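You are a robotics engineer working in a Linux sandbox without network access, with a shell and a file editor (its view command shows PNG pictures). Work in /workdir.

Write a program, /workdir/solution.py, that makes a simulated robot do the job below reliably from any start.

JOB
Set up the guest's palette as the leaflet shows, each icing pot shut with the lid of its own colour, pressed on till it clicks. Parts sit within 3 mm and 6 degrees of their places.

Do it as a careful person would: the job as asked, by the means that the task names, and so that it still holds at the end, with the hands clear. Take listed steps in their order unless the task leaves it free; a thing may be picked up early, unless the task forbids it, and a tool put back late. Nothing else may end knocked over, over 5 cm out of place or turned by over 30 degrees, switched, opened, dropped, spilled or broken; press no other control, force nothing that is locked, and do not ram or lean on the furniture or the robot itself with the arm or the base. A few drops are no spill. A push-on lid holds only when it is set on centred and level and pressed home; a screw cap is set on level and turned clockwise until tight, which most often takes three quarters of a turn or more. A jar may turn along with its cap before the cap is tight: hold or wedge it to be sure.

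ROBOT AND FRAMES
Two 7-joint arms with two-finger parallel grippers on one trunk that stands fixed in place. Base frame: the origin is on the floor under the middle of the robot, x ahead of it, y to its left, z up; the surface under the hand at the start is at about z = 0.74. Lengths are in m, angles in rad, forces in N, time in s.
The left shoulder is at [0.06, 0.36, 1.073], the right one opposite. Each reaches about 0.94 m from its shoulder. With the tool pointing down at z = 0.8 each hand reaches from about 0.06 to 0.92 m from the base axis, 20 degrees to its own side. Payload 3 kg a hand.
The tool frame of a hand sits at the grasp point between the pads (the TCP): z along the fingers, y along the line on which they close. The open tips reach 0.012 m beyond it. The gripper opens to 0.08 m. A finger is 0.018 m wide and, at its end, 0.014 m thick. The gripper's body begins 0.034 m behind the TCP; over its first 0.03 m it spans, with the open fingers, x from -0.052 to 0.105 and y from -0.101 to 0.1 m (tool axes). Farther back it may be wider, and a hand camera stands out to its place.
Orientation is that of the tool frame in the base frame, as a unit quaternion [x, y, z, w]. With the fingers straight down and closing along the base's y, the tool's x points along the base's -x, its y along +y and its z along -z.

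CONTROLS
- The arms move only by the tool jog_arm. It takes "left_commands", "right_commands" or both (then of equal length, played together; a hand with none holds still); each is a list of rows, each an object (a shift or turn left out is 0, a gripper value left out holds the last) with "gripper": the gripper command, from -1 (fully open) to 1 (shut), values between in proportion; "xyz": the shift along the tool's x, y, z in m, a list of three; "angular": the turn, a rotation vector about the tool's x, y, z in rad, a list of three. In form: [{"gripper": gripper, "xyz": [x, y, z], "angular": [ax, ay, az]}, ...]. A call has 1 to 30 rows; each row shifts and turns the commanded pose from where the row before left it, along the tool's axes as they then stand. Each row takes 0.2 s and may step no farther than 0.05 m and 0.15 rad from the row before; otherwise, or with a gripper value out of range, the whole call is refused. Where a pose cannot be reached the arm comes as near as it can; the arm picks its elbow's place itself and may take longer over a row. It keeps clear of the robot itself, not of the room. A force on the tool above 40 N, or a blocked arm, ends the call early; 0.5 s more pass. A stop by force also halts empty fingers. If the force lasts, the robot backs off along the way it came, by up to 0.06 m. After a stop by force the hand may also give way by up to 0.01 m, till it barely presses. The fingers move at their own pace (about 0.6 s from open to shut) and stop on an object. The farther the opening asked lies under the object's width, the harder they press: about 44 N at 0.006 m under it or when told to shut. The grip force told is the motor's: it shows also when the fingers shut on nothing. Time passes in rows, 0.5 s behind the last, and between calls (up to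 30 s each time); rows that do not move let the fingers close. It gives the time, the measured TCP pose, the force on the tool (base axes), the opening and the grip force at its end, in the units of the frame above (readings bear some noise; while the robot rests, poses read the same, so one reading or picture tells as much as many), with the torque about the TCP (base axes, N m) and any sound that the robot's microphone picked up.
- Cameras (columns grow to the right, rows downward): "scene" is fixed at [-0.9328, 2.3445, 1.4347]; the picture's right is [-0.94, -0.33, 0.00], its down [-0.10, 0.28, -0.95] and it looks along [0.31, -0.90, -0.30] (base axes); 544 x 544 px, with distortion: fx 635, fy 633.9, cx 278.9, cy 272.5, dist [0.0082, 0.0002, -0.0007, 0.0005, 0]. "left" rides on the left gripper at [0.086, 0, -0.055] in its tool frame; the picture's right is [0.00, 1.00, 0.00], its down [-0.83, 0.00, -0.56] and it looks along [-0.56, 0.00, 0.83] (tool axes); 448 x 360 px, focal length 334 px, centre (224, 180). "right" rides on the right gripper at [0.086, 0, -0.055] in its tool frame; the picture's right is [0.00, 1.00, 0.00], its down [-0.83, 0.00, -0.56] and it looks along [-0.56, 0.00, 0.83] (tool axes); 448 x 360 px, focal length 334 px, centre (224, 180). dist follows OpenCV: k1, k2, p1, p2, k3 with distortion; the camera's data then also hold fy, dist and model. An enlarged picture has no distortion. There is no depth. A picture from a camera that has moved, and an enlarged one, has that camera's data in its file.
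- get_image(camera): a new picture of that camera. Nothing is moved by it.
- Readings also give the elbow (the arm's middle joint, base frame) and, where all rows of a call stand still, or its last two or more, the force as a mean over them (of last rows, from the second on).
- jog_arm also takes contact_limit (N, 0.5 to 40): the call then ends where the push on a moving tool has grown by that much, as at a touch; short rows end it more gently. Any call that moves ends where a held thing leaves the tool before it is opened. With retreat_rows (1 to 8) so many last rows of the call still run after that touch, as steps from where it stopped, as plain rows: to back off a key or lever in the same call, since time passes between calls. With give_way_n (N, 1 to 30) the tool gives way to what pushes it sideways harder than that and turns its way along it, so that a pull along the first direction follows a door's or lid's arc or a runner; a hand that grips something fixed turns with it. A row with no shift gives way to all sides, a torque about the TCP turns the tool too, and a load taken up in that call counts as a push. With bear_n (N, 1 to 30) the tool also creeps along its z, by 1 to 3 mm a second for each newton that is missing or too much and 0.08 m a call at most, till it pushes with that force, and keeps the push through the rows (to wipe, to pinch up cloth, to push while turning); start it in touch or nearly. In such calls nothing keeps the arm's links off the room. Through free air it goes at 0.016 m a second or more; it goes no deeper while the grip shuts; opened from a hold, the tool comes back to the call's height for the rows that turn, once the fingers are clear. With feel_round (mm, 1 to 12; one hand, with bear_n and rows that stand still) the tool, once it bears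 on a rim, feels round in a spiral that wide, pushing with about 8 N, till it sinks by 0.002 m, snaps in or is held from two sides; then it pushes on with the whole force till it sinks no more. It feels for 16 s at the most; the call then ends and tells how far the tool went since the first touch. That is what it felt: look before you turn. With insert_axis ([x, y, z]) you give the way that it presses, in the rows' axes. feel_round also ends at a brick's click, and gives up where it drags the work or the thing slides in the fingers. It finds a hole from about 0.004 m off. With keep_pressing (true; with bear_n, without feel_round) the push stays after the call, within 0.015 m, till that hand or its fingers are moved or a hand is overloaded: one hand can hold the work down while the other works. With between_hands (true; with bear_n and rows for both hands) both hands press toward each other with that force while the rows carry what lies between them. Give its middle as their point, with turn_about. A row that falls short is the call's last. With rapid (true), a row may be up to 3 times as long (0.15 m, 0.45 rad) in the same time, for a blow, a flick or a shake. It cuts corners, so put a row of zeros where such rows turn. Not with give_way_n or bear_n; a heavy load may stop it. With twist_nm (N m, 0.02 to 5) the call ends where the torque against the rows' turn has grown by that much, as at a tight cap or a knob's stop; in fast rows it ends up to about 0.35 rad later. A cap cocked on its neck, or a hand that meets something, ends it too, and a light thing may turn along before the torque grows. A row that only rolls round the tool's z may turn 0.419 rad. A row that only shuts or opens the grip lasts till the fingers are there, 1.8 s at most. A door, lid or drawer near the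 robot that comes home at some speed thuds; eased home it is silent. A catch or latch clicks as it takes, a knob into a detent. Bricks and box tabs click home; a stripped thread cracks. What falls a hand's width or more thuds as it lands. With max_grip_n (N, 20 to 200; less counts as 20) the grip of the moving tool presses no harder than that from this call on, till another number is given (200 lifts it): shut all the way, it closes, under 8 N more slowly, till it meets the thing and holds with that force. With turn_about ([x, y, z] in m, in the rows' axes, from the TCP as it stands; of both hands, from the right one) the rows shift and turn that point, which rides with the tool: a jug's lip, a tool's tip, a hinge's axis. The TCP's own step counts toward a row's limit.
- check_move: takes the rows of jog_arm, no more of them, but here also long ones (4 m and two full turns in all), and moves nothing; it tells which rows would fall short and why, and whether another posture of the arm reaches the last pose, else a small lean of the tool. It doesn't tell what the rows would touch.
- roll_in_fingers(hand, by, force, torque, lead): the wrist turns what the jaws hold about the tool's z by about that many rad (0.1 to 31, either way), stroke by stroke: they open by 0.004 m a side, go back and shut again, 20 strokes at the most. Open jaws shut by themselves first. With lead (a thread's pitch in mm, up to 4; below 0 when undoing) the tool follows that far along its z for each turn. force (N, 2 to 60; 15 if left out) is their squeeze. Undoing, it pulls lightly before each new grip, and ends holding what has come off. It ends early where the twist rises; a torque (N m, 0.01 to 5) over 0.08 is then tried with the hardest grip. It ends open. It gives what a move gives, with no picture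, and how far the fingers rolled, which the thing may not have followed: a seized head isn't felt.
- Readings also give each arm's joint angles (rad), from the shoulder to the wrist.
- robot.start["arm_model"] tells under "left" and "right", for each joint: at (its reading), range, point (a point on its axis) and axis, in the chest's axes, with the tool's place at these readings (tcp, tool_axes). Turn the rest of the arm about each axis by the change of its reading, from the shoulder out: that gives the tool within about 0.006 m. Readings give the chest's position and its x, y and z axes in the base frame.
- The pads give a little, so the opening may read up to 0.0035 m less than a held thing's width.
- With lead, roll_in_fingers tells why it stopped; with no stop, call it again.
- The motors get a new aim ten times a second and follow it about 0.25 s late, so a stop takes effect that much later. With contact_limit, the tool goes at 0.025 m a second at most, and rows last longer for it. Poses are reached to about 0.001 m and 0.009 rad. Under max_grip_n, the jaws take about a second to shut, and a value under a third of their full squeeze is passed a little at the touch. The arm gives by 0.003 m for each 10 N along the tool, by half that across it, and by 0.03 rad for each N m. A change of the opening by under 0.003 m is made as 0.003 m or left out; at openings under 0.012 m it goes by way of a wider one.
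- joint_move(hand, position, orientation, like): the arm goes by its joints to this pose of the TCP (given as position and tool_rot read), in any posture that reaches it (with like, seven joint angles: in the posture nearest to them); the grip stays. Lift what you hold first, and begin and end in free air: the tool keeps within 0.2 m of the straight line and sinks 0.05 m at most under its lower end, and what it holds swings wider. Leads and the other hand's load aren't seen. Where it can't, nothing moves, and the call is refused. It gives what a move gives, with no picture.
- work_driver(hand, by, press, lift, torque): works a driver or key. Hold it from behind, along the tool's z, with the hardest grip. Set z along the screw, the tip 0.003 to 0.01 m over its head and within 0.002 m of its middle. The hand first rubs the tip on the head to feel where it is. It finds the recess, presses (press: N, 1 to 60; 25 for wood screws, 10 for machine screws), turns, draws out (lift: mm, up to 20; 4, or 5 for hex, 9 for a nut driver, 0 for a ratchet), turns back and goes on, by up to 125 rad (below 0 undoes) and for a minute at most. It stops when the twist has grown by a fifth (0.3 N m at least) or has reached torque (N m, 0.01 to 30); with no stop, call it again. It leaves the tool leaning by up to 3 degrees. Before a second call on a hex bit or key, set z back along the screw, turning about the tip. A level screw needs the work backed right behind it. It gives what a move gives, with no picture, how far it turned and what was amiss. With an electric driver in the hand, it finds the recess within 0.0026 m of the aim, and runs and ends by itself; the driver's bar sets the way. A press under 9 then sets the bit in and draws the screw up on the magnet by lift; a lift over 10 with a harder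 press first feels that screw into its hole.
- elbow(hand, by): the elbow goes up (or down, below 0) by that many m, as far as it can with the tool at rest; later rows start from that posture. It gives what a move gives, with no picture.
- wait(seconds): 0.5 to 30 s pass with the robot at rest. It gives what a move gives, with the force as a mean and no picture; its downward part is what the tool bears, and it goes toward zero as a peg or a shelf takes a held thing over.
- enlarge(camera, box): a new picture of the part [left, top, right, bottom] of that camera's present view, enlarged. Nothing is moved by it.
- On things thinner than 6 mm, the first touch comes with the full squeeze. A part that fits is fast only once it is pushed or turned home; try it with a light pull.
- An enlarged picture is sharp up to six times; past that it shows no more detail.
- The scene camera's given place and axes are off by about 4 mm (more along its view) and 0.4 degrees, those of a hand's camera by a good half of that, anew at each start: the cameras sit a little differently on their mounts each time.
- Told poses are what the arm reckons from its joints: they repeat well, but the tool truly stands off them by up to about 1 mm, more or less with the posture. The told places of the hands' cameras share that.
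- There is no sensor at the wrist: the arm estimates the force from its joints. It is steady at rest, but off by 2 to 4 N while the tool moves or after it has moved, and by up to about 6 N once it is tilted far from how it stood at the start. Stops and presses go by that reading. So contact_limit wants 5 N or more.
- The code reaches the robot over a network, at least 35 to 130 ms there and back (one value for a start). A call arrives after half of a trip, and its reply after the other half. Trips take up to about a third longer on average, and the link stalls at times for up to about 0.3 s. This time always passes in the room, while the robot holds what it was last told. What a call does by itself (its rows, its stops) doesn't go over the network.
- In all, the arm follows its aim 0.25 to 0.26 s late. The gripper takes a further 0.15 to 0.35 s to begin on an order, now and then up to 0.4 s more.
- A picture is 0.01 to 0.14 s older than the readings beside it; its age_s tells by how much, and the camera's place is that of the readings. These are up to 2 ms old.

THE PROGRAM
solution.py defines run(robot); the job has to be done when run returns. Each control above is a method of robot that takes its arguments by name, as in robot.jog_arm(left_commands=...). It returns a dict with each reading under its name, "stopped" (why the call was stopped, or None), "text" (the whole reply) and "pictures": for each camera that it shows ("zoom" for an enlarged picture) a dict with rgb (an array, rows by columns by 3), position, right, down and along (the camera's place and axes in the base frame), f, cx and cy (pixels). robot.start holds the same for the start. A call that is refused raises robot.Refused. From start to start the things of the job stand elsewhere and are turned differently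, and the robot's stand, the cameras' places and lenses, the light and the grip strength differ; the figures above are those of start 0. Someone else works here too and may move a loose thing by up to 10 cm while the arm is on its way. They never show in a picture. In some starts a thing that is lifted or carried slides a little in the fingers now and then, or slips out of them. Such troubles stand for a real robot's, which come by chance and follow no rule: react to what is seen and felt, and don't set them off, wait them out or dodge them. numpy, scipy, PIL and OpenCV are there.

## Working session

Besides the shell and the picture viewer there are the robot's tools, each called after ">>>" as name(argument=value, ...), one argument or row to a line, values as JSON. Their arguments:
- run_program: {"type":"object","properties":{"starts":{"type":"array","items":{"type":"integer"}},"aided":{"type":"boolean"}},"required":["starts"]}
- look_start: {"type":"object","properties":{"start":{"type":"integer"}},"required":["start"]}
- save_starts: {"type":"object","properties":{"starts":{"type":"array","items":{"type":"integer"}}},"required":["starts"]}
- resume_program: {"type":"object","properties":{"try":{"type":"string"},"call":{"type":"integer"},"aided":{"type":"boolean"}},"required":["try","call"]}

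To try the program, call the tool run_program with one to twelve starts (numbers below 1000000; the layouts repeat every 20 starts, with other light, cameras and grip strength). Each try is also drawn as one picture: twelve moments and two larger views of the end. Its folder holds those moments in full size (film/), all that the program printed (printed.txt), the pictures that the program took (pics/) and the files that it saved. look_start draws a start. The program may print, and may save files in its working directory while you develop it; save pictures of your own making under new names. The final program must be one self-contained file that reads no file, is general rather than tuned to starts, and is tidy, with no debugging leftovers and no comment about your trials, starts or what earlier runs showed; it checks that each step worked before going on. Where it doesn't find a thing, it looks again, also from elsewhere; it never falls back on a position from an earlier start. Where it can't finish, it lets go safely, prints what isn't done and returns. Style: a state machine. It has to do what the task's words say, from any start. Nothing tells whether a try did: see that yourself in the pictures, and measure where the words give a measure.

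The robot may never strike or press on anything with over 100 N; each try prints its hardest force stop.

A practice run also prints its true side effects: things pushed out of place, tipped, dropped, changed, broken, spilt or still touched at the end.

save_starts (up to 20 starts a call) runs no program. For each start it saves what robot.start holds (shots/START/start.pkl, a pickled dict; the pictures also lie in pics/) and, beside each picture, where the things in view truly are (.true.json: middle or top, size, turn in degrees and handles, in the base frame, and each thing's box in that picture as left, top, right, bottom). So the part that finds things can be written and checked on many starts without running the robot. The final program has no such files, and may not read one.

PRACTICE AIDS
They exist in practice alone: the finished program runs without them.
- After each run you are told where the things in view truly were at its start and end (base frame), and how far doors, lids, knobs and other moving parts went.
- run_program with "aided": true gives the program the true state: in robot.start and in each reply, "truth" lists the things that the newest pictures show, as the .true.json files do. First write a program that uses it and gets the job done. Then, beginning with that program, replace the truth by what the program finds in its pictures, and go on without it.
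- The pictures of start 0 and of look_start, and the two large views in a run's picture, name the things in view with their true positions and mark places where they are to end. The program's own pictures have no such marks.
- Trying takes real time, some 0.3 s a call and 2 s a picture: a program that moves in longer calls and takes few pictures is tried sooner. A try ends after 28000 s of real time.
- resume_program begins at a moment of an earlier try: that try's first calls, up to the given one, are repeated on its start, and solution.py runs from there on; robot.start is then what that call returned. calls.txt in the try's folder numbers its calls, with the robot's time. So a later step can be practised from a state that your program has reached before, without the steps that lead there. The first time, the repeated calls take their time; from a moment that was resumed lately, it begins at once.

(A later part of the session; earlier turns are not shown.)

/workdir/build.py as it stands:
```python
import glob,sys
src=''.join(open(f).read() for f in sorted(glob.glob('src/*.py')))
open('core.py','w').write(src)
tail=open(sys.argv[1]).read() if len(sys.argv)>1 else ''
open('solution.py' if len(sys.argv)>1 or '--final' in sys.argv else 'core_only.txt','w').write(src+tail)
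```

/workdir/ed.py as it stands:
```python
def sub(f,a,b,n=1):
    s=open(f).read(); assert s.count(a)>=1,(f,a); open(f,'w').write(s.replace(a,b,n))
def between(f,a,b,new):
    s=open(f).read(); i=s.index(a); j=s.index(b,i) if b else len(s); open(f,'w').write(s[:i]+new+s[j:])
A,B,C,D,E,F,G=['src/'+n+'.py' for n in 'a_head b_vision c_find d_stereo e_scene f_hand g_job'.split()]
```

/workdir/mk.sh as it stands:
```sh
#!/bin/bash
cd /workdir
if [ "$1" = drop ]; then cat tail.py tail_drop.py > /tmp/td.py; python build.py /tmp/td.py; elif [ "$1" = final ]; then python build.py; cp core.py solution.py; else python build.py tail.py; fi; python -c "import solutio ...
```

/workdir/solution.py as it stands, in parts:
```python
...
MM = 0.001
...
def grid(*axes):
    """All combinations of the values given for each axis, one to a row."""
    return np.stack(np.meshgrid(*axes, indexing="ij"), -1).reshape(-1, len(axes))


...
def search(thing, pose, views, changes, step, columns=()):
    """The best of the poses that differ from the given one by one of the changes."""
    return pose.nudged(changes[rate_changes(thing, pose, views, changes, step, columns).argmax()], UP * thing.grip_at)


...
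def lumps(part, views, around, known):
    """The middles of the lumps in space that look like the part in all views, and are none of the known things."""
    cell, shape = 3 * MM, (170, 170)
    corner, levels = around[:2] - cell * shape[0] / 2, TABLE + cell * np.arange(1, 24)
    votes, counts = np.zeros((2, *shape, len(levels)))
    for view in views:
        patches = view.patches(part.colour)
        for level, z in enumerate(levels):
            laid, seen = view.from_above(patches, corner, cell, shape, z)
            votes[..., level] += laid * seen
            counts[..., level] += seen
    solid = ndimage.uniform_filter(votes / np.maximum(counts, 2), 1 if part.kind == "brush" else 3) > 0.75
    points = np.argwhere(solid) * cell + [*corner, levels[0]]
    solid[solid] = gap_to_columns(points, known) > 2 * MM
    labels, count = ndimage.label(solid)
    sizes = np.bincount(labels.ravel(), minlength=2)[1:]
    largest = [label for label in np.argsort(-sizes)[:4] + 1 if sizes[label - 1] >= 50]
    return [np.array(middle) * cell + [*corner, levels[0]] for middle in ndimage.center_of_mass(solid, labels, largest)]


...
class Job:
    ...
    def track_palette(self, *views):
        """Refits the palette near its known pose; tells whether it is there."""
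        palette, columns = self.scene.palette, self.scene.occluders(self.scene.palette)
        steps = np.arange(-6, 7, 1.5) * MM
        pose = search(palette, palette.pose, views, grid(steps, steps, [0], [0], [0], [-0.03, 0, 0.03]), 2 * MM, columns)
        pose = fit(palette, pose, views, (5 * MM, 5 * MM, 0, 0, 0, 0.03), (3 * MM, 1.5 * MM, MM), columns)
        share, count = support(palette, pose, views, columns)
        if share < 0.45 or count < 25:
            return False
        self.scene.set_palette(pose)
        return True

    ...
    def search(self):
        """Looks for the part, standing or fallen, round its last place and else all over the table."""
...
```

```bash
cd /workdir && python - <<'EOF'
from ed import *
sub(G,"""        steps = np.arange(-6, 7, 1.5) * MM
        pose = search(palette, palette.pose, views, grid(steps, steps, [0], [0], [0], [-0.03, 0, 0.03]), 2 * MM, columns)
""","""        steps = np.arange(-6, 7, 1.5) * MM
        changes = grid(steps, steps, [0], [0], [0], [-0.03, 0, 0.03])
        pose = search(palette, palette.pose, views, changes, 2 * MM, columns)
""")
sub(C,"labels, count = ndimage.label(solid)","labels, _ = ndimage.label(solid)")
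EOF
./mk.sh final; awk 'length>120' solution.py; ls runs/023_start57; ls runs/023_start57/film | head -20; tail -3 runs/023_start57/calls.txt | cut -c1-300; cat tail.py
```

```text
calls.txt
clutter.npy
film
film.png
joints.txt
log.txt
pics
printed.txt
scene.pkl
solution.py
views.pkl
00_0s.png
01_23s.png
02_56s.png
03_89s.png
04_113s.png
05_192s.png
06_242s.png
07_334s.png
08_414s.png
09_520s.png
10_716s.png
11_760s.png
564 754.7 s get_image
565 756.9 s jog_arm
566 759.7 s joint_move


# ================= development tail =================
import time as _t, traceback as _tb, pickle as _pk
_LOG=open('log.txt','w'); _JL=open('joints.txt','w',buffering=1); _T0=_t.time()
def log(*a): _LOG.write(' '.join(str(x) for x in a)+'\n'); _LOG.flush()
_print=print
def print(*a):
    log('PRINT',*a)
    if 'is in place' not in str(a[0]): _print(*a)
def mm(v): return np.round(np.array(v,float)*1000,1).tolist()
class Spy:
    def __init__(s,robot): s._r=robot; s.start=robot.start; s.Refused=robot.Refused; s.n=0; s.truth=robot.start.get('truth'); s.clock=0
    def __getattr__(s,name):
        def call(**kw):
            s.n+=1
            try: r=getattr(s._r,name)(**kw)
            except s.Refused as e: log('  REFUSED',s.n,name,str(e)[:200]); raise
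            s.clock=r.get('clock',s.clock)
            if r.get('truth') and name=='get_image': s.truth=r['truth']
            if r.get('stopped'): log('  STOP',s.n,name,{k:v for k,v in kw.items() if 'commands' not in k},r['stopped'],[r.get(k+'_contact_force') for k in ('left','right') if k+'_commands' in kw])
            if name!='check_move' and 'out of reach' in r.get('text',''): log('  SHORT',s.n,[l for l in r['text'].split('\n') if 'out of reach' in l][0][:200])
            if name in('jog_arm','joint_move'):
                sd=kw.get('hand') or ('left' if 'left_commands' in kw else 'right'); _JL.write(f"{s.n} {name} {sd} {r[sd+'_position']} {r[sd+'_joint angles']}\n")
            if r.get('heard'): log('  HEARD',s.n,r['heard'])
            if name=='check_move' and 'every row is in reach' not in r['text']: log('  CHECK',r['text'][:300].replace('\n',' '))
            return r
        return call
_J=None; _VIEWS={}
def _true(part,near):
    T=_J.robot.truth
    if not T: return None
    T=T['things'] if isinstance(T,dict) else T
    nm={'pot':'icing pot','lid':'pot lid','shaker':'sprinkle shaker','palette':'welled palette'}.get(part.kind) or ('flat brush' if part.colour=='red' else 'round brush')
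    c=[t for t in T if t['name']==nm]
    return min(c,key=lambda t:length(np.array(t['centre'])-near)) if c else None
def _cmp(part,pose):
    c=pose.apply(UP*(part.height/2 if part.kind!='palette' else .017)); t=_true(part,c)
    return '' if t is None else f"err {mm(c-t['centre'])} tilt {np.degrees(pose.lean):.1f}/{t['tilt']}"
def _wrap_state(name):
    f=getattr(Job,name)
    def g(self):
        log(f"[{self.robot.n} {self.robot.clock:.0f}s {_t.time()-_T0:.0f}r] {name} {self.part} {self.hand.side if self.hand else ''}")
        r=f(self)
        if name=='plan' and r is State.APPROACH:
            p=self.chosen; log(f"  plan {p.hand.side} cost {p.cost:.2f} tilt {np.degrees(tilt_of(p.grip.hold)):.0f} yaw {np.degrees(p.pick.yaw):.0f} {np.degrees(p.place.yaw):.0f} lean {np.degrees(p.pick.lean):.0f} {np.degrees(p.place.lean):.0f} at {mm(self.part.pose.p)} aside {p.aside and mm(p.place.p)} grip {mm(p.grip.hold.inverse().p)} open {p.grip.opening-p.grip.width:.3f}")
        if name=='search' and self.part.pose: log('  found',mm(self.part.pose.p),_cmp(self.part,self.part.pose))
        if name=='approach' and r is State.GRASP: log('  seen',_cmp(self.part,self.chosen.pick))
        if name=='survey':
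            log('  mounts',[(mm(h.told_mount.p),mm(h.mount.p),mm(turn_vector(h.mount.R@h.told_mount.R.T))) for h in self.hands],'pal',mm(self.scene.palette.pose.p),round(np.degrees(self.scene.palette.pose.yaw),2),'missing',[str(p) for p in self.scene.parts.values() if not p.pose])
            np.save('clutter.npy',self.scene.clutter.data)
            _pk.dump(dict(pal=(self.scene.palette.pose.p,self.scene.palette.pose.R),parts={k:p.pose and (p.pose.p,p.pose.R) for k,p in self.scene.parts.items()}),open('scene.pkl','wb'))
        if name in('insert','press'): log('  left',mm(self.height_left()) if self.part.holder else '','F',self.hand.force.tolist(),'w',self.hand.opening)
        return r
    setattr(Job,name,g)
for _s in State:
    if _s is not State.END: _wrap_state(_s.name.lower())
_look=Hand.look
def _look2(self):
    v=_look(self); v.n=_J.robot.n
    P=lambda p:p and (p.p,p.R)
    _VIEWS[v.n]=dict(side=self.side,opening=self.opening,told=P(self.told_mount),mount=P(self.mount),pose=P(self.pose),aim=P(self.aim),truth=_J.robot.truth,part=_J.part and (_J.part.kind,_J.part.colour),pal=P(_J.scene.palette.pose),
        parts={k:(P(p.pose),p.holder and p.holder.side,p.seated) for k,p in _J.scene.parts.items()},block=_J.scene.block)
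    return v
Hand.look=_look2
_tl=Job.track_load
def _tl2(self,view):
    p=self.part; b=p.pose; ok=_tl(self,view); D=b.inverse()@p.pose; d=D.apply(UP*p.grip_at)-UP*p.grip_at
    log(f"  load#{view.n} {'SLID' if ok else 'kept'} by {mm(d)} {np.degrees(turn_vector(D.R)[1]):.1f}deg kin {_cmp(p,view.tool@b)}",_cmp(p,view.tool@p.pose)); return ok
Job.track_load=_tl2
_fh=Job.note_hold
def _fh2(self):
    p=self.part; b=p.pose; _fh(self); r=p.pose
    D=b.inverse()@r; log(f"  hold#{self.robot.n} by {mm(D.p)} w {self.hand.opening} f {self.hand.squeeze}",_cmp(p,self.hand.pose@r))
Job.note_hold=_fh2
_tp=Job.track_palette
def _tp2(self,*views):
    view=views[0]
    P=self.scene.palette; a=self.scene.seat(self.part).p if self.part else P.pose.p; ok=_tp(self,*views); b=self.scene.seat(self.part).p if self.part else P.pose.p
    log(f"  pal#{view.n} {ok} seatmove {mm(b-a)[:2]} sup %.2f/%d"%support(P,P.pose,[view],self.scene.occluders(P)),_cmp(P,P.pose), 'miss %s'%mm((view.tool@self.part.pose).p-b) if self.part and self.part.holder else ''); return ok
Job.track_palette=_tp2
Job.MOST_VISITS=16
def run(robot):
    global _J
    _J=Job(Spy(robot))
    try: _J.run()
    except Exception: log(_tb.format_exc()); _print(_tb.format_exc()[-600:])
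    finally: _pk.dump(_VIEWS,open('views.pkl','wb')); log('end',_J.robot.n,_J.robot.clock,_t.time()-_T0)
_rise=Hand.rise
def _rise2(self,height,**kw):
    r=_rise(self,height,**kw)
    if self.load and self.load.kind=='lid' and -.003<height<0: _PR.append((round(_J.height_left()*1e3,1),float(self.force[2])))
    return r
Hand.rise=_rise2
_PR=[]; _press=Job.press
def _press2(self):
    _PR[:]=[(round(self.height_left()*1e3,1),float(self.hand.force[2]))]; r=_press(self); log('  prof',r.name,' '.join(f'{a}:{b:.0f}' for a,b in _PR)); return r
Job.press=_press2
```

>>> run_program(
  starts=[100,101,102,103,104,105,106,107,108,109],
  aided=false,
)

```text
start 100: the program ran to its end; ended at 761 s after 574 calls; force stops 0; side effects: none; picture: runs/024_start100/film.png
truly, at the start (base frame, m): welled palette middle [0.52, -0.045, 0.757], turned -90.0 degrees; icing pot middle [0.436, 0.236, 0.757], turned -123.0 degrees; icing pot middle [0.355, 0.088, 0.757], turned 142.0 degrees; icing pot middle [0.595, 0.231, 0.757], turned 158.0 degrees; icing pot middle [0.345, 0.249, 0.757], turned -151.0 degrees; icing pot middle [0.738, 0.235, 0.757], turned -167.0 degrees; icing pot middle [0.489, 0.148, 0.757], turned -167.0 degrees; sprinkle shaker middle [0.613, 0.162, 0.77], turned -140.0 degrees; sprinkle shaker middle [0.684, 0.153, 0.77], turned 131.0 degrees; round brush middle [0.615, -0.291, 0.813], turned -69.0 degrees; flat brush middle [0.634, -0.339, 0.806], turned -69.0 degrees; pot lid middle [0.353, 0.015, 0.745], turned 175.0 degrees; pot lid middle [0.52, -0.319, 0.745], turned -86.0 degrees; pot lid middle [0.463, -0.237, 0.745], turned 91.0 degrees; pot lid middle [0.397, -0.253, 0.745], turned -8.0 degrees; gable biscuit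 middle [0.621, -0.51, 0.807], turned -90.0 degrees
truly, at the end (base frame, m): welled palette middle [0.523, -0.044, 0.757], turned -90.0 degrees; icing pot middle [0.604, -0.07, 0.76], turned -124.0 degrees; icing pot middle [0.58, -0.13, 0.76], turned 124.0 degrees; icing pot middle [0.531, -0.165, 0.76], turned 150.0 degrees; icing pot middle [0.474, -0.141, 0.76], turned 170.0 degrees; icing pot middle [0.441, -0.023, 0.76], turned -168.0 degrees; sprinkle shaker middle [0.54, -0.083, 0.773], turned -141.0 degrees; sprinkle shaker middle [0.494, -0.058, 0.773], turned 146.0 degrees; round brush middle [0.461, 0.034, 0.812], turned -58.0 degrees; flat brush middle [0.491, 0.073, 0.806], turned 89.0 degrees; pot lid middle [0.604, -0.07, 0.775], turned -177.0 degrees; pot lid middle [0.58, -0.13, 0.775], turned -88.0 degrees; pot lid middle [0.531, -0.165, 0.775], turned 67.0 degrees; pot lid middle [0.474, -0.141, 0.775], turned -47.0 degrees; pot lid middle [0.445, -0.086, 0.775], turned 9.0 degrees; pot lid middle [0.441, -0.023, 0.775], turned -68.0 degrees
The green pot is in place.
The pink pot is in place.
The yellow pot is in place.
The teal pot is in place.
The orange pot is in place.
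The purple pot is in place.
The teal lid is in place.
The orange lid is in place.
The purple lid is in place.
The green lid is in place.
The pink lid is in place.
The yellow lid is in place.
The white shaker is in place.
The black shaker is in place.
The red brush is in place.
The blue brush is in place.
The palette is set up.

start 101: the program ran to its end; ended at 849 s after 600 calls; force stops 0; side effects: none; picture: runs/024_start101/film.png
truly, at the start (base frame, m): welled palette middle [0.52, 0.055, 0.757], turned -90.0 degrees; icing pot middle [0.413, 0.268, 0.757], turned 172.0 degrees; icing pot middle [0.729, 0.317, 0.757], turned -165.0 degrees; icing pot middle [0.61, 0.279, 0.757], turned 105.0 degrees; icing pot middle [0.336, 0.334, 0.757], turned 22.0 degrees; icing pot middle [0.525, 0.263, 0.757], turned 96.0 degrees; icing pot middle [0.351, 0.248, 0.757], turned 171.0 degrees; sprinkle shaker middle [0.629, 0.347, 0.77], turned -71.0 degrees; sprinkle shaker middle [0.475, 0.346, 0.77], turned -72.0 degrees; round brush middle [0.593, -0.144, 0.813], turned -95.0 degrees; flat brush middle [0.589, -0.196, 0.806], turned -95.0 degrees; pot lid middle [0.425, -0.145, 0.745], turned 80.0 degrees; pot lid middle [0.504, -0.255, 0.745], turned 64.0 degrees; pot lid middle [0.594, -0.292, 0.745], turned -43.0 degrees; brush block middle [0.591, -0.17, 0.756], turned -95.0 degrees; gable biscuit middle [0.621, -0.41, 0.807], turned -90.0 degrees
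truly, at the end (base frame, m): welled palette middle [0.521, 0.055, 0.757], turned -90.0 degrees; icing pot middle [0.601, 0.029, 0.76], turned 150.0 degrees; icing pot middle [0.58, -0.031, 0.76], turned -141.0 degrees; icing pot middle [0.53, -0.066, 0.76], turned 106.0 degrees; icing pot middle [0.473, -0.044, 0.76], turned -10.0 degrees; icing pot middle [0.444, 0.011, 0.76], turned 97.0 degrees; icing pot middle [0.439, 0.074, 0.76], turned 170.0 degrees; sprinkle shaker middle [0.539, 0.015, 0.773], turned -70.0 degrees; sprinkle shaker middle [0.492, 0.041, 0.773], turned -71.0 degrees; round brush middle [0.458, 0.132, 0.812], turned -102.0 degrees; flat brush middle [0.488, 0.171, 0.806], turned -89.0 degrees; pot lid middle [0.601, 0.029, 0.775], turned 111.0 degrees; pot lid middle [0.58, -0.031, 0.775], turned 49.0 degrees; pot lid middle [0.53, -0.066, 0.775], turned 59.0 degrees; pot lid middle [0.473, -0.044, 0.775], turned 117.0 degrees; pot lid middle [0.444, 0.011, 0.775], turned 93.0 degrees
The green pot is in place.
The pink pot is no longer where it was.
The pink pot is in place.
The yellow pot is in place.
The teal pot is in place.
The orange pot is in place.
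The purple pot is in place.
The teal lid is in place.
The orange lid is in place.
The purple lid is in place.
The green lid is in place.
The pink lid is in place.
The yellow lid is in place.
The white shaker is in place.
The black shaker is in place.
The red brush is in place.
The blue brush is in place.
The palette is set up.

start 102: the program ran to its end; ended at 814 s after 598 calls; force stops 0; side effects: none; picture: runs/024_start102/film.png
truly, at the start (base frame, m): welled palette middle [0.47, 0.005, 0.757], turned -90.0 degrees; icing pot middle [0.416, 0.273, 0.757], turned -106.0 degrees; icing pot middle [0.45, 0.203, 0.757], turned 136.0 degrees; icing pot middle [0.561, 0.219, 0.757], turned -62.0 degrees; icing pot middle [0.33, 0.276, 0.757], turned -100.0 degrees; icing pot middle [0.278, 0.14, 0.757], turned 1.0 degrees; icing pot middle [0.544, 0.292, 0.757], turned 137.0 degrees; sprinkle shaker middle [0.639, 0.103, 0.77], turned 26.0 degrees; sprinkle shaker middle [0.291, 0.208, 0.77], turned -63.0 degrees; round brush middle [0.628, -0.136, 0.813], turned -87.0 degrees; flat brush middle [0.631, -0.188, 0.806], turned -87.0 degrees; pot lid middle [0.404, -0.326, 0.745], turned -53.0 degrees; pot lid middle [0.524, -0.241, 0.745], turned -131.0 degrees; pot lid middle [0.412, -0.234, 0.745], turned 107.0 degrees; brush block middle [0.63, -0.162, 0.756], turned -87.0 degrees; gable biscuit middle [0.571, -0.46, 0.807], turned -90.0 degrees
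truly, at the end (base frame, m): welled palette middle [0.472, 0.004, 0.757], turned -90.0 degrees; icing pot middle [0.553, -0.023, 0.76], turned -106.0 degrees; icing pot middle [0.53, -0.082, 0.76], turned 135.0 degrees; icing pot middle [0.48, -0.116, 0.76], turned -62.0 degrees; icing pot middle [0.423, -0.094, 0.76], turned -100.0 degrees; icing pot middle [0.39, 0.025, 0.76], turned 138.0 degrees; sprinkle shaker middle [0.49, -0.036, 0.773], turned -12.0 degrees; sprinkle shaker middle [0.444, -0.009, 0.773], turned -124.0 degrees; round brush middle [0.41, 0.082, 0.812], turned -89.0 degrees; flat brush middle [0.44, 0.122, 0.806], turned -90.0 degrees; pot lid middle [0.553, -0.023, 0.775], turned -38.0 degrees; pot lid middle [0.53, -0.082, 0.775], turned -147.0 degrees; pot lid middle [0.48, -0.116, 0.775], turned 99.0 degrees; pot lid middle [0.423, -0.094, 0.775], turned 60.0 degrees; pot lid middle [0.395, -0.038, 0.775], turned 83.0 degrees; pot lid middle [0.39, 0.025, 0.775], turned 71.0 degrees
The green pot is in place.
The pink pot is in place.
The yellow pot is in place.
The teal pot is in place.
The orange pot is in place.
The purple pot is in place.
The teal lid is in place.
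The orange lid is in place.
The purple lid is in place.
The green lid is in place.
The pink lid is in place.
The yellow lid is in place.
The white shaker is in place.
The black shaker is in place.
The red brush is in place.
The blue brush is in place.
The palette is set up.

start 103: the program ran to its end; ended at 797 s after 602 calls; force stops 0; side effects: none; picture: runs/024_start103/film.png
truly, at the start (base frame, m): welled palette middle [0.585, -0.008, 0.757], turned 3.0 degrees; icing pot middle [0.724, 0.189, 0.757], turned -139.0 degrees; icing pot middle [0.369, -0.011, 0.757], turned 176.0 degrees; icing pot middle [0.574, 0.291, 0.757], turned 37.0 degrees; icing pot middle [0.43, 0.23, 0.757], turned 97.0 degrees; icing pot middle [0.648, 0.177, 0.757], turned -179.0 degrees; sprinkle shaker middle [0.585, 0.188, 0.77], turned 171.0 degrees; sprinkle shaker middle [0.734, 0.299, 0.77], turned -124.0 degrees; round brush middle [0.671, -0.211, 0.813], turned -92.0 degrees; flat brush middle [0.669, -0.263, 0.806], turned -92.0 degrees; pot lid middle [0.453, -0.181, 0.745], turned 90.0 degrees; pot lid middle [0.489, -0.274, 0.745], turned 14.0 degrees; pot lid middle [0.54, -0.176, 0.745], turned -84.0 degrees; pot lid middle [0.588, -0.288, 0.745], turned -63.0 degrees; pot lid middle [0.409, -0.285, 0.745], turned 135.0 degrees; pot lid middle [0.716, -0.339, 0.745], turned -5.0 degrees
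truly, at the end (base frame, m): welled palette middle [0.587, -0.006, 0.757], turned 3.0 degrees; icing pot middle [0.669, 0.057, 0.76], turned -177.0 degrees; icing pot middle [0.706, 0.009, 0.76], turned 27.0 degrees; icing pot middle [0.687, -0.048, 0.76], turned 93.0 degrees; icing pot middle [0.634, -0.081, 0.76], turned 102.0 degrees; icing pot middle [0.571, -0.089, 0.76], turned 177.0 degrees; sprinkle shaker middle [0.625, 0.014, 0.773], turned 129.0 degrees; sprinkle shaker middle [0.602, -0.034, 0.773], turned -165.0 degrees; round brush middle [0.513, -0.073, 0.812], turned -97.0 degrees; flat brush middle [0.472, -0.045, 0.806], turned -176.0 degrees; pot lid middle [0.609, 0.077, 0.775], turned 85.0 degrees; pot lid middle [0.669, 0.057, 0.775], turned -3.0 degrees; pot lid middle [0.706, 0.009, 0.775], turned -21.0 degrees; pot lid middle [0.687, -0.048, 0.775], turned -60.0 degrees; pot lid middle [0.634, -0.081, 0.775], turned 138.0 degrees; pot lid middle [0.571, -0.089, 0.775], turned -77.0 degrees
The green pot is in place.
The pink pot is in place.
The yellow pot is in place.
The teal pot is in place.
The orange pot is in place.
The purple pot is in place.
The teal lid is in place.
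The orange lid is in place.
The purple lid is in place.
The green lid is in place.
The pink lid is in place.
The yellow lid is in place.
The white shaker is in place.
The black shaker is in place.
The red brush is in place.
The blue brush is in place.
The palette is set up.

start 104: the program ran to its end; ended at 768 s after 563 calls; force stops 0; side effects: none; picture: runs/024_start104/film.png
truly, at the start (base frame, m): welled palette middle [0.468, -0.008, 0.757], turned -90.0 degrees; icing pot middle [0.309, 0.113, 0.757], turned 98.0 degrees; icing pot middle [0.301, -0.004, 0.757], turned -50.0 degrees; icing pot middle [0.415, 0.244, 0.757], turned -142.0 degrees; icing pot middle [0.324, 0.261, 0.757], turned -174.0 degrees; icing pot middle [0.61, 0.262, 0.757], turned -22.0 degrees; icing pot middle [0.301, 0.186, 0.757], turned 115.0 degrees; sprinkle shaker middle [0.486, 0.27, 0.77], turned 116.0 degrees; sprinkle shaker middle [0.62, 0.06, 0.77], turned -103.0 degrees; round brush middle [0.576, -0.214, 0.813], turned -90.0 degrees; flat brush middle [0.576, -0.266, 0.806], turned -90.0 degrees; pot lid middle [0.657, -0.347, 0.745], turned -167.0 degrees; pot lid middle [0.671, -0.271, 0.745], turned -112.0 degrees; pot lid middle [0.427, -0.219, 0.745], turned -164.0 degrees; pot lid middle [0.501, -0.226, 0.745], turned -84.0 degrees; leaflet middle [0.789, 0.016, 0.873], turned -80.0 degrees
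truly, at the end (base frame, m): welled palette middle [0.472, -0.007, 0.757], turned -90.0 degrees; icing pot middle [0.552, -0.032, 0.76], turned 98.0 degrees; icing pot middle [0.531, -0.092, 0.76], turned -50.0 degrees; icing pot middle [0.481, -0.127, 0.76], turned -141.0 degrees; icing pot middle [0.425, -0.105, 0.76], turned 149.0 degrees; sprinkle shaker middle [0.489, -0.047, 0.773], turned 116.0 degrees; sprinkle shaker middle [0.442, -0.021, 0.773], turned -133.0 degrees; round brush middle [0.408, 0.071, 0.812], turned -90.0 degrees; flat brush middle [0.438, 0.11, 0.806], turned -89.0 degrees; pot lid middle [0.552, -0.032, 0.775], turned 172.0 degrees; pot lid middle [0.531, -0.092, 0.775], turned -104.0 degrees; pot lid middle [0.481, -0.127, 0.775], turned -74.0 degrees; pot lid middle [0.425, -0.105, 0.775], turned -133.0 degrees; pot lid middle [0.395, -0.05, 0.775], turned -142.0 degrees; pot lid middle [0.39, 0.013, 0.775], turned -9.0 degrees; roof biscuit middle [0.325, -0.461, 0.744], turned -88.0 degrees
The green pot is in place.
The pink pot is in place.
The yellow pot is in place.
The teal pot is in place.
The orange pot is in place.
The purple pot is in place.
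The teal lid is in place.
The orange lid is in place.
The purple lid is in place.
The green lid is in place.
The pink lid is in place.
The yellow lid is in place.
The white shaker is in place.
The black shaker is in place.
The red brush is in place.
The blue brush is in place.
The palette is set up.

start 105: the program ran to its end; ended at 768 s after 590 calls; force stops 0; side effects: none; picture: runs/024_start105/film.png
truly, at the start (base frame, m): welled palette middle [0.57, 0.105, 0.757], turned -90.0 degrees; icing pot middle [0.406, 0.276, 0.757], turned 143.0 degrees; icing pot middle [0.624, 0.305, 0.757], turned -169.0 degrees; icing pot middle [0.744, 0.172, 0.757], turned -68.0 degrees; icing pot middle [0.433, 0.371, 0.757], turned -40.0 degrees; icing pot middle [0.738, 0.263, 0.757], turned -69.0 degrees; icing pot middle [0.414, 0.154, 0.757], turned -126.0 degrees; sprinkle shaker middle [0.584, 0.367, 0.77], turned -53.0 degrees; sprinkle shaker middle [0.654, 0.391, 0.77], turned -123.0 degrees; round brush middle [0.654, -0.106, 0.813], turned -125.0 degrees; flat brush middle [0.624, -0.148, 0.806], turned -125.0 degrees; pot lid middle [0.499, -0.183, 0.745], turned 42.0 degrees; pot lid middle [0.719, -0.229, 0.745], turned 8.0 degrees; pot lid middle [0.801, -0.144, 0.745], turned -127.0 degrees; pot lid middle [0.423, -0.108, 0.745], turned 77.0 degrees; pot lid middle [0.399, -0.006, 0.745], turned 63.0 degrees
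truly, at the end (base frame, m): welled palette middle [0.573, 0.106, 0.757], turned -90.0 degrees; icing pot middle [0.654, 0.08, 0.76], turned 143.0 degrees; icing pot middle [0.632, 0.021, 0.76], turned -132.0 degrees; icing pot middle [0.582, -0.014, 0.76], turned -99.0 degrees; icing pot middle [0.525, 0.008, 0.76], turned -48.0 degrees; icing pot middle [0.496, 0.063, 0.76], turned -69.0 degrees; icing pot middle [0.491, 0.125, 0.76], turned -125.0 degrees; sprinkle shaker middle [0.591, 0.066, 0.773], turned -53.0 degrees; sprinkle shaker middle [0.544, 0.092, 0.773], turned -122.0 degrees; round brush middle [0.51, 0.183, 0.812], turned -133.0 degrees; flat brush middle [0.54, 0.223, 0.806], turned -89.0 degrees; pot lid middle [0.654, 0.08, 0.775], turned 42.0 degrees; pot lid middle [0.632, 0.021, 0.775], turned 127.0 degrees; pot lid middle [0.582, -0.014, 0.775], turned -111.0 degrees; pot lid middle [0.525, 0.008, 0.775], turned -82.0 degrees; pot lid middle [0.496, 0.063, 0.775], turned 78.0 degrees
The green pot is in place.
The pink pot is in place.
The yellow pot is in place.
The teal pot is in place.
The orange pot is in place.
The purple pot is in place.
The teal lid is in place.
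The orange lid is in place.
The purple lid is in place.
The green lid is in place.
The pink lid is in place.
The yellow lid is in place.
The white shaker is in place.
The black shaker is in place.
The red brush is in place.
The blue brush is in place.
The palette is set up.

start 106: the program ran to its end; ended at 767 s after 571 calls; force stops 0; side effects: none; picture: runs/024_start106/film.png
truly, at the start (base frame, m): welled palette middle [0.62, -0.045, 0.757], turned -90.0 degrees; icing pot middle [0.504, 0.162, 0.757], turned 174.0 degrees; icing pot middle [0.439, -0.07, 0.757], turned 85.0 degrees; icing pot middle [0.641, 0.187, 0.757], turned -40.0 degrees; icing pot middle [0.46, 0.236, 0.757], turned -23.0 degrees; icing pot middle [0.845, 0.239, 0.757], turned -133.0 degrees; icing pot middle [0.437, 0.08, 0.757], turned 99.0 degrees; sprinkle shaker middle [0.807, 0.118, 0.77], turned -152.0 degrees; sprinkle shaker middle [0.776, 0.202, 0.77], turned -112.0 degrees; round brush middle [0.753, -0.262, 0.813], turned -97.0 degrees; flat brush middle [0.747, -0.314, 0.806], turned -97.0 degrees; pot lid middle [0.849, -0.302, 0.745], turned 146.0 degrees; pot lid middle [0.592, -0.384, 0.745], turned 37.0 degrees; pot lid middle [0.507, -0.251, 0.745], turned 134.0 degrees; pot lid middle [0.465, -0.383, 0.745], turned -159.0 degrees; pot lid middle [0.599, -0.292, 0.745], turned 140.0 degrees
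truly, at the end (base frame, m): welled palette middle [0.621, -0.043, 0.757], turned -90.0 degrees; icing pot middle [0.702, -0.069, 0.76], turned 173.0 degrees; icing pot middle [0.68, -0.128, 0.76], turned 85.0 degrees; icing pot middle [0.63, -0.162, 0.76], turned -40.0 degrees; icing pot middle [0.573, -0.14, 0.76], turned -22.0 degrees; icing pot middle [0.539, -0.023, 0.76], turned 99.0 degrees; sprinkle shaker middle [0.639, -0.082, 0.773], turned -151.0 degrees; sprinkle shaker middle [0.592, -0.056, 0.773], turned -97.0 degrees; round brush middle [0.559, 0.035, 0.812], turned -97.0 degrees; flat brush middle [0.589, 0.074, 0.806], turned -89.0 degrees; pot lid middle [0.702, -0.069, 0.775], turned 8.0 degrees; pot lid middle [0.68, -0.128, 0.775], turned 169.0 degrees; pot lid middle [0.63, -0.162, 0.775], turned 67.0 degrees; pot lid middle [0.573, -0.14, 0.775], turned 95.0 degrees; pot lid middle [0.544, -0.085, 0.775], turned -115.0 degrees; pot lid middle [0.539, -0.023, 0.775], turned 155.0 degrees
The green pot is in place.
The pink pot is in place.
The yellow pot is in place.
The teal pot is in place.
The orange pot is in place.
The purple pot is in place.
The teal lid is in place.
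The orange lid is in place.
The purple lid is in place.
The green lid is in place.
The pink lid is in place.
The yellow lid is in place.
The white shaker is in place.
The black shaker is in place.
The red brush is in place.
The blue brush is in place.
The palette is set up.

start 107: the program ran to its end; ended at 752 s after 562 calls; force stops 0; side effects: none; picture: runs/024_start107/film.png
truly, at the start (base frame, m): welled palette middle [0.62, -0.145, 0.757], turned -90.0 degrees; icing pot middle [0.638, 0.096, 0.757], turned -141.0 degrees; icing pot middle [0.474, 0.049, 0.757], turned 80.0 degrees; icing pot middle [0.553, 0.067, 0.757], turned -96.0 degrees; icing pot middle [0.431, 0.129, 0.757], turned -71.0 degrees; icing pot middle [0.538, 0.138, 0.757], turned -36.0 degrees; icing pot middle [0.782, 0.001, 0.757], turned 44.0 degrees; sprinkle shaker middle [0.622, 0.166, 0.77], turned 160.0 degrees; sprinkle shaker middle [0.825, 0.119, 0.77], turned 130.0 degrees; round brush middle [0.733, -0.348, 0.813], turned -98.0 degrees; flat brush middle [0.726, -0.4, 0.806], turned -98.0 degrees; pot lid middle [0.493, -0.444, 0.745], turned 77.0 degrees; pot lid middle [0.87, -0.451, 0.745], turned 75.0 degrees; pot lid middle [0.458, -0.234, 0.745], turned 150.0 degrees; pot lid middle [0.498, -0.354, 0.745], turned 49.0 degrees; pot lid middle [0.448, -0.071, 0.745], turned -133.0 degrees
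truly, at the end (base frame, m): welled palette middle [0.621, -0.144, 0.757], turned -90.0 degrees; icing pot middle [0.702, -0.17, 0.76], turned -149.0 degrees; icing pot middle [0.68, -0.229, 0.76], turned 79.0 degrees; icing pot middle [0.629, -0.265, 0.76], turned -94.0 degrees; icing pot middle [0.573, -0.241, 0.76], turned -94.0 degrees; icing pot middle [0.544, -0.186, 0.76], turned -35.0 degrees; icing pot middle [0.54, -0.123, 0.76], turned 43.0 degrees; sprinkle shaker middle [0.639, -0.184, 0.773], turned 107.0 degrees; sprinkle shaker middle [0.592, -0.157, 0.773], turned 137.0 degrees; round brush middle [0.559, -0.066, 0.812], turned -98.0 degrees; flat brush middle [0.589, -0.027, 0.806], turned 90.0 degrees; pot lid middle [0.702, -0.17, 0.775], turned 85.0 degrees; pot lid middle [0.68, -0.229, 0.775], turned 91.0 degrees; pot lid middle [0.629, -0.265, 0.775], turned 151.0 degrees; pot lid middle [0.573, -0.241, 0.775], turned 26.0 degrees; pot lid middle [0.544, -0.186, 0.775], turned -81.0 degrees
The green pot is in place.
The pink pot is in place.
The yellow pot is in place.
The teal pot is in place.
The orange pot is in place.
The purple pot is in place.
The teal lid is in place.
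The orange lid is in place.
The purple lid is in place.
The green lid is in place.
The pink lid is in place.
The yellow lid is in place.
The white shaker is in place.
The black shaker is in place.
The red brush is in place.
The blue brush is in place.
The palette is set up.

start 108: the program ran to its end; ended at 877 s after 627 calls; force stops 0; side effects: none; picture: runs/024_start108/film.png
truly, at the start (base frame, m): welled palette middle [0.61, -0.087, 0.757], turned -96.0 degrees; icing pot middle [0.501, 0.198, 0.757], turned 87.0 degrees; icing pot middle [0.416, 0.14, 0.757], turned 95.0 degrees; icing pot middle [0.797, 0.132, 0.757], turned 163.0 degrees; icing pot middle [0.422, -0.065, 0.757], turned 60.0 degrees; icing pot middle [0.427, 0.069, 0.757], turned -152.0 degrees; icing pot middle [0.377, -0.132, 0.757], turned 172.0 degrees; sprinkle shaker middle [0.696, 0.174, 0.77], turned -173.0 degrees; round brush middle [0.612, -0.306, 0.813], turned -93.0 degrees; flat brush middle [0.609, -0.358, 0.806], turned -93.0 degrees; pot lid middle [0.509, -0.405, 0.745], turned 79.0 degrees; pot lid middle [0.499, -0.297, 0.745], turned 160.0 degrees; pot lid middle [0.706, -0.311, 0.745], turned -132.0 degrees; pot lid middle [0.415, -0.221, 0.745], turned 41.0 degrees; pot lid middle [0.409, -0.413, 0.745], turned -98.0 degrees; pot lid middle [0.783, -0.447, 0.745], turned 39.0 degrees
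truly, at the end (base frame, m): welled palette middle [0.609, -0.089, 0.757], turned -97.0 degrees; icing pot middle [0.686, -0.125, 0.76], turned 59.0 degrees; icing pot middle [0.658, -0.181, 0.76], turned 87.0 degrees; icing pot middle [0.604, -0.211, 0.76], turned 162.0 degrees; icing pot middle [0.55, -0.181, 0.76], turned 46.0 degrees; sprinkle shaker middle [0.621, -0.131, 0.773], turned -38.0 degrees; sprinkle shaker middle [0.578, -0.1, 0.773], turned -164.0 degrees; round brush middle [0.556, -0.005, 0.812], turned -90.0 degrees; pot lid middle [0.686, -0.125, 0.775], turned 112.0 degrees; pot lid middle [0.658, -0.181, 0.775], turned 161.0 degrees; pot lid middle [0.604, -0.211, 0.775], turned -124.0 degrees; pot lid middle [0.55, -0.181, 0.775], turned -10.0 degrees; pot lid middle [0.527, -0.124, 0.775], turned -51.0 degrees; roof biscuit middle [0.425, -0.561, 0.744], turned -88.0 degrees; roof biscuit middle [0.512, -0.559, 0.744], turned -92.0 degrees; wall biscuit middle [0.587, -0.56, 0.778], turned -90.0 degrees
The green pot has slipped out of the fingers.
The green pot is in place.
The pink pot is in place.
The yellow pot is in place.
The teal pot has slipped out of the fingers.
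The teal pot is in place.
The orange pot is in place.
The purple pot is in place.
The teal lid is in place.
The orange lid is in place.
The purple lid is in place.
The green lid is in place.
The pink lid is in place.
The yellow lid is in place.
The white shaker is in place.
The black shaker is in place.
The red brush is in place.
The blue brush is in place.
The palette is set up.

start 109: the program ran to its end; ended at 751 s after 564 calls; force stops 0; side effects: none; picture: runs/024_start109/film.png
truly, at the start (base frame, m): welled palette middle [0.472, -0.163, 0.757], turned -90.0 degrees; icing pot middle [0.483, 0.047, 0.757], turned -118.0 degrees; icing pot middle [0.396, 0.079, 0.757], turned 63.0 degrees; icing pot middle [0.595, 0.057, 0.757], turned -154.0 degrees; icing pot middle [0.322, 0.083, 0.757], turned -105.0 degrees; icing pot middle [0.313, 0.018, 0.757], turned 170.0 degrees; icing pot middle [0.645, -0.205, 0.757], turned -172.0 degrees; sprinkle shaker middle [0.316, -0.096, 0.77], turned -175.0 degrees; sprinkle shaker middle [0.688, 0.163, 0.77], turned -153.0 degrees; round brush middle [0.575, -0.359, 0.813], turned -90.0 degrees; flat brush middle [0.575, -0.411, 0.806], turned -90.0 degrees; pot lid middle [0.385, -0.394, 0.745], turned 64.0 degrees; pot lid middle [0.309, -0.243, 0.745], turned 161.0 degrees; pot lid middle [0.492, -0.399, 0.745], turned -68.0 degrees; pot lid middle [0.506, -0.489, 0.745], turned -79.0 degrees; pot lid middle [0.758, -0.416, 0.745], turned 119.0 degrees
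truly, at the end (base frame, m): welled palette middle [0.472, -0.162, 0.757], turned -90.0 degrees; icing pot middle [0.552, -0.188, 0.76], turned -118.0 degrees; icing pot middle [0.531, -0.248, 0.76], turned 56.0 degrees; icing pot middle [0.481, -0.282, 0.76], turned -154.0 degrees; icing pot middle [0.424, -0.259, 0.76], turned -135.0 degrees; sprinkle shaker middle [0.49, -0.202, 0.773], turned -145.0 degrees; sprinkle shaker middle [0.442, -0.176, 0.773], turned -139.0 degrees; round brush middle [0.409, -0.084, 0.812], turned -83.0 degrees; flat brush middle [0.439, -0.045, 0.806], turned 91.0 degrees; pot lid middle [0.552, -0.188, 0.775], turned 64.0 degrees; pot lid middle [0.531, -0.248, 0.775], turned 176.0 degrees; pot lid middle [0.481, -0.282, 0.775], turned -38.0 degrees; pot lid middle [0.424, -0.259, 0.775], turned -3.0 degrees; pot lid middle [0.394, -0.205, 0.775], turned -122.0 degrees; pot lid middle [0.39, -0.141, 0.775], turned 81.0 degrees; roof biscuit middle [0.325, -0.611, 0.744], turned -88.0 degrees
The green pot is in place.
The pink pot is in place.
The yellow pot is in place.
The teal pot is in place.
The orange pot is in place.
The purple pot is in place.
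The teal lid is in place.
The orange lid is in place.
The purple lid is in place.
The green lid is in place.
The pink lid is in place.
The yellow lid is in place.
The white shaker is in place.
The black shaker is in place.
The red brush is in place.
The blue brush is in place.
The palette is set up.
```

View /workdir/runs/024_start108/film.png

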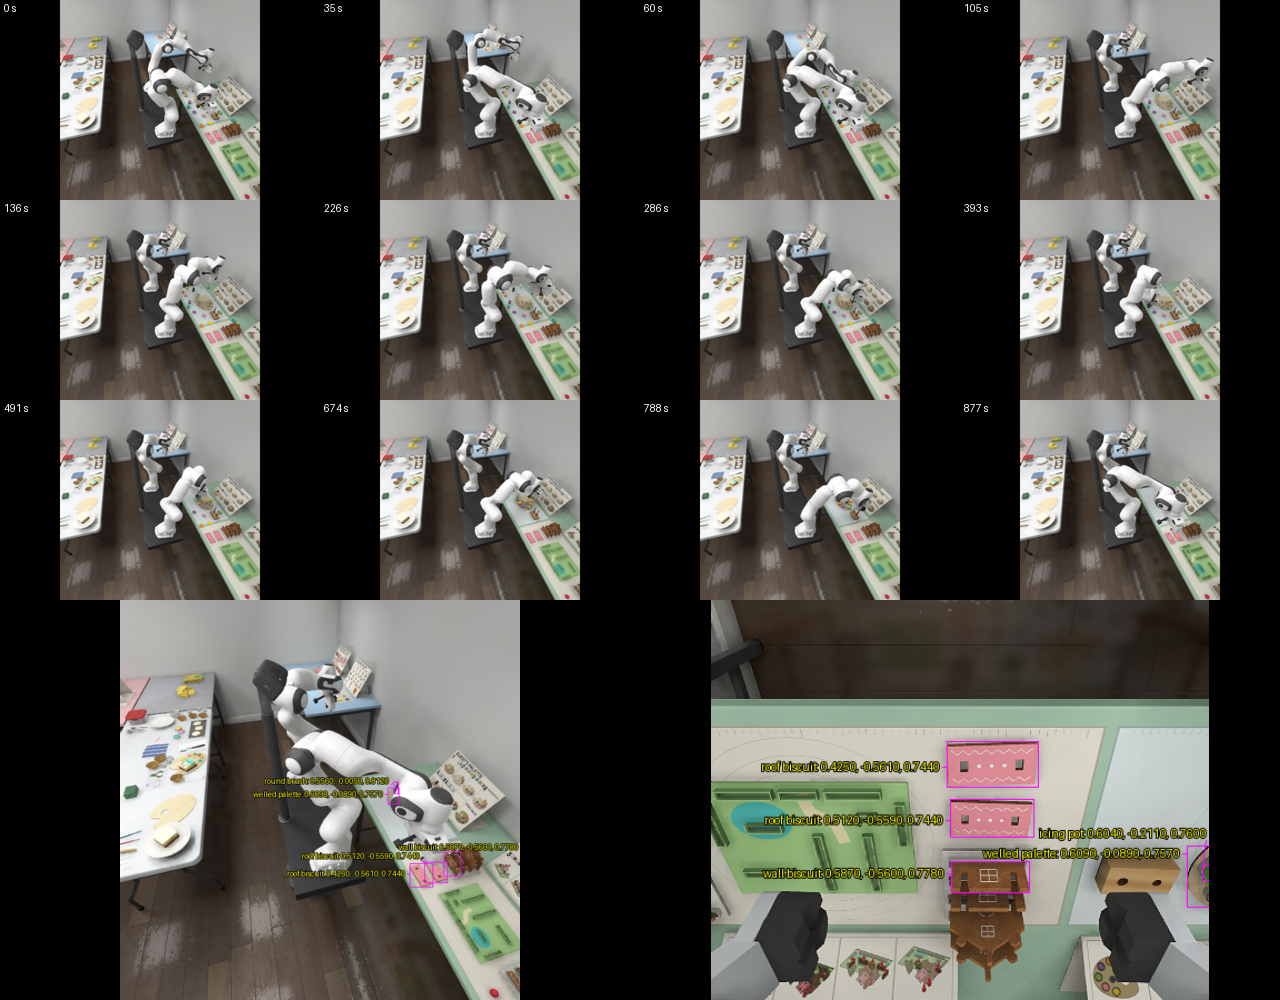

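View /workdir/runs/024_start103/film.png

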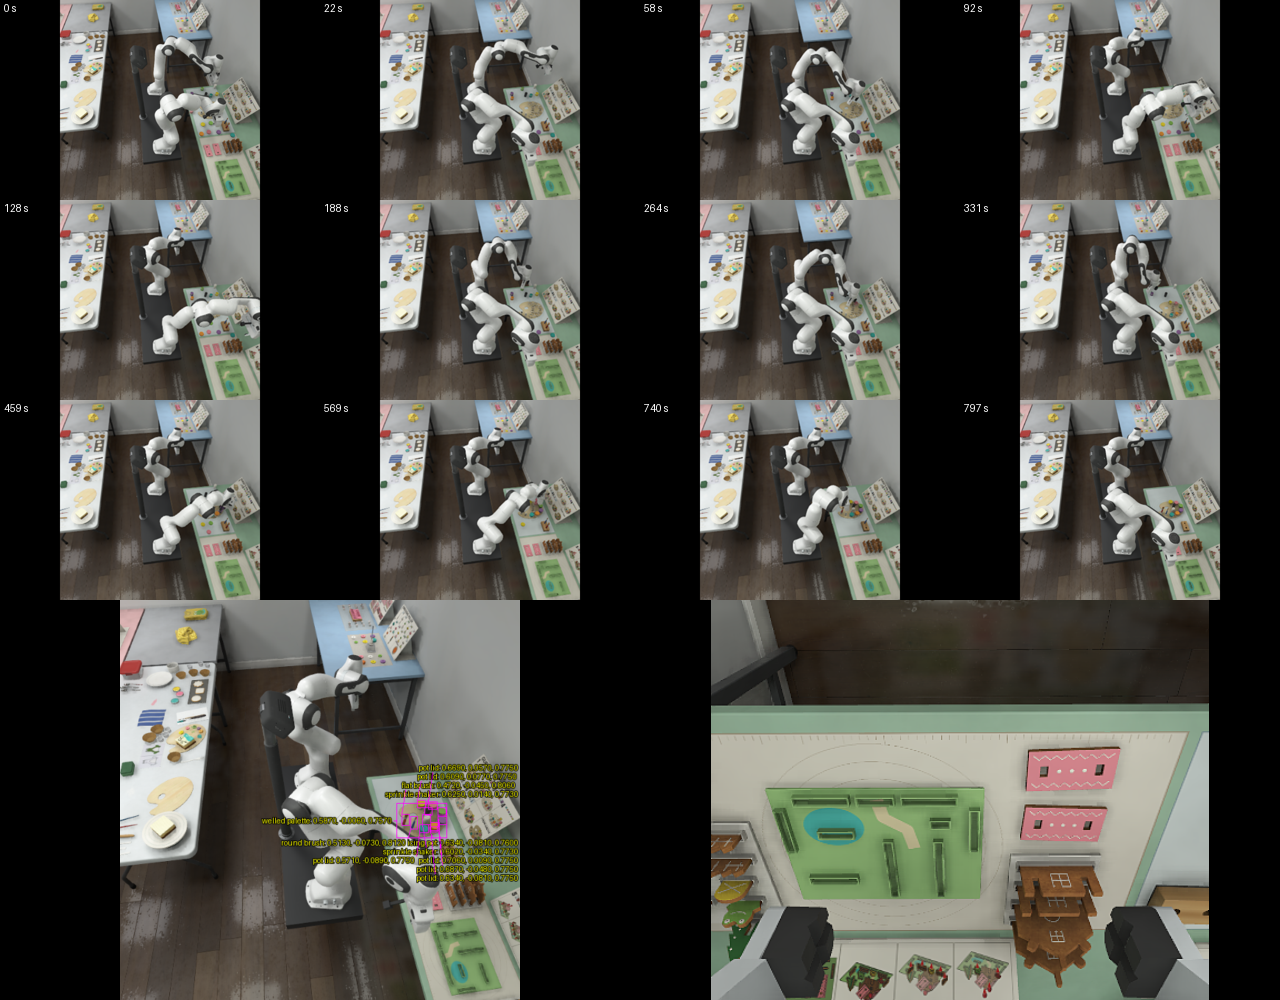

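```bash
cd /workdir && cp solution.py final_v1.py; ls runs/024_start108 runs/024_start108/pics | head -30; ls runs/024_start108/pics | wc -l
```

```text
runs/024_start108:
calls.txt
film
film.png
pics
printed.txt
solution.py

runs/024_start108/pics:
000_left.json
000_left.png
000_right.json
000_right.png
000_scene.json
000_scene.png
007_left.json
007_left.png
010_left.json
010_left.png
015_left.json
015_left.png
020_left.json
020_left.png
023_left.json
023_left.png
027_left.json
027_left.png
030_left.json
030_left.png
035_left.json
280
```

```bash
cd /workdir && cat > endm.py <<'EOF'
import sys,glob,cv2,numpy as np
ims=[]
for d in sorted(sum((glob.glob(f'runs/{a}*') for a in sys.argv[1:]),[])):
    p=sorted(glob.glob(d+'/pics/*.png'),key=lambda f:int(f.split('/')[-1].split('_')[0]))[-2]
    im=cv2.imread(p)[10:330,40:408].copy(); cv2.putText(im,d.split('start')[1],(5,22),0,.8,(0,0,255),2); ims.append(im)
while len(ims)%4: ims.append(np.zeros_like(ims[0]))
cv2.imwrite('v/end.png',np.vstack([np.hstack(ims[i:i+4]) for i in range(0,len(ims),4)]))
EOF
python endm.py 024; ls v | head -60; ls runs/00[1-4]*/pics | grep -i zoom | head
```

```text
a.png
a15.png
a16.png
b.png
black.png
end.png
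starts0.png
starts1.png
starts2.png
starts3.png
white.png
004_zoom.json
004_zoom.png
005_zoom.json
005_zoom.png
006_zoom.json
006_zoom.png
012_zoom.json
012_zoom.png
013_zoom.json
013_zoom.png
```

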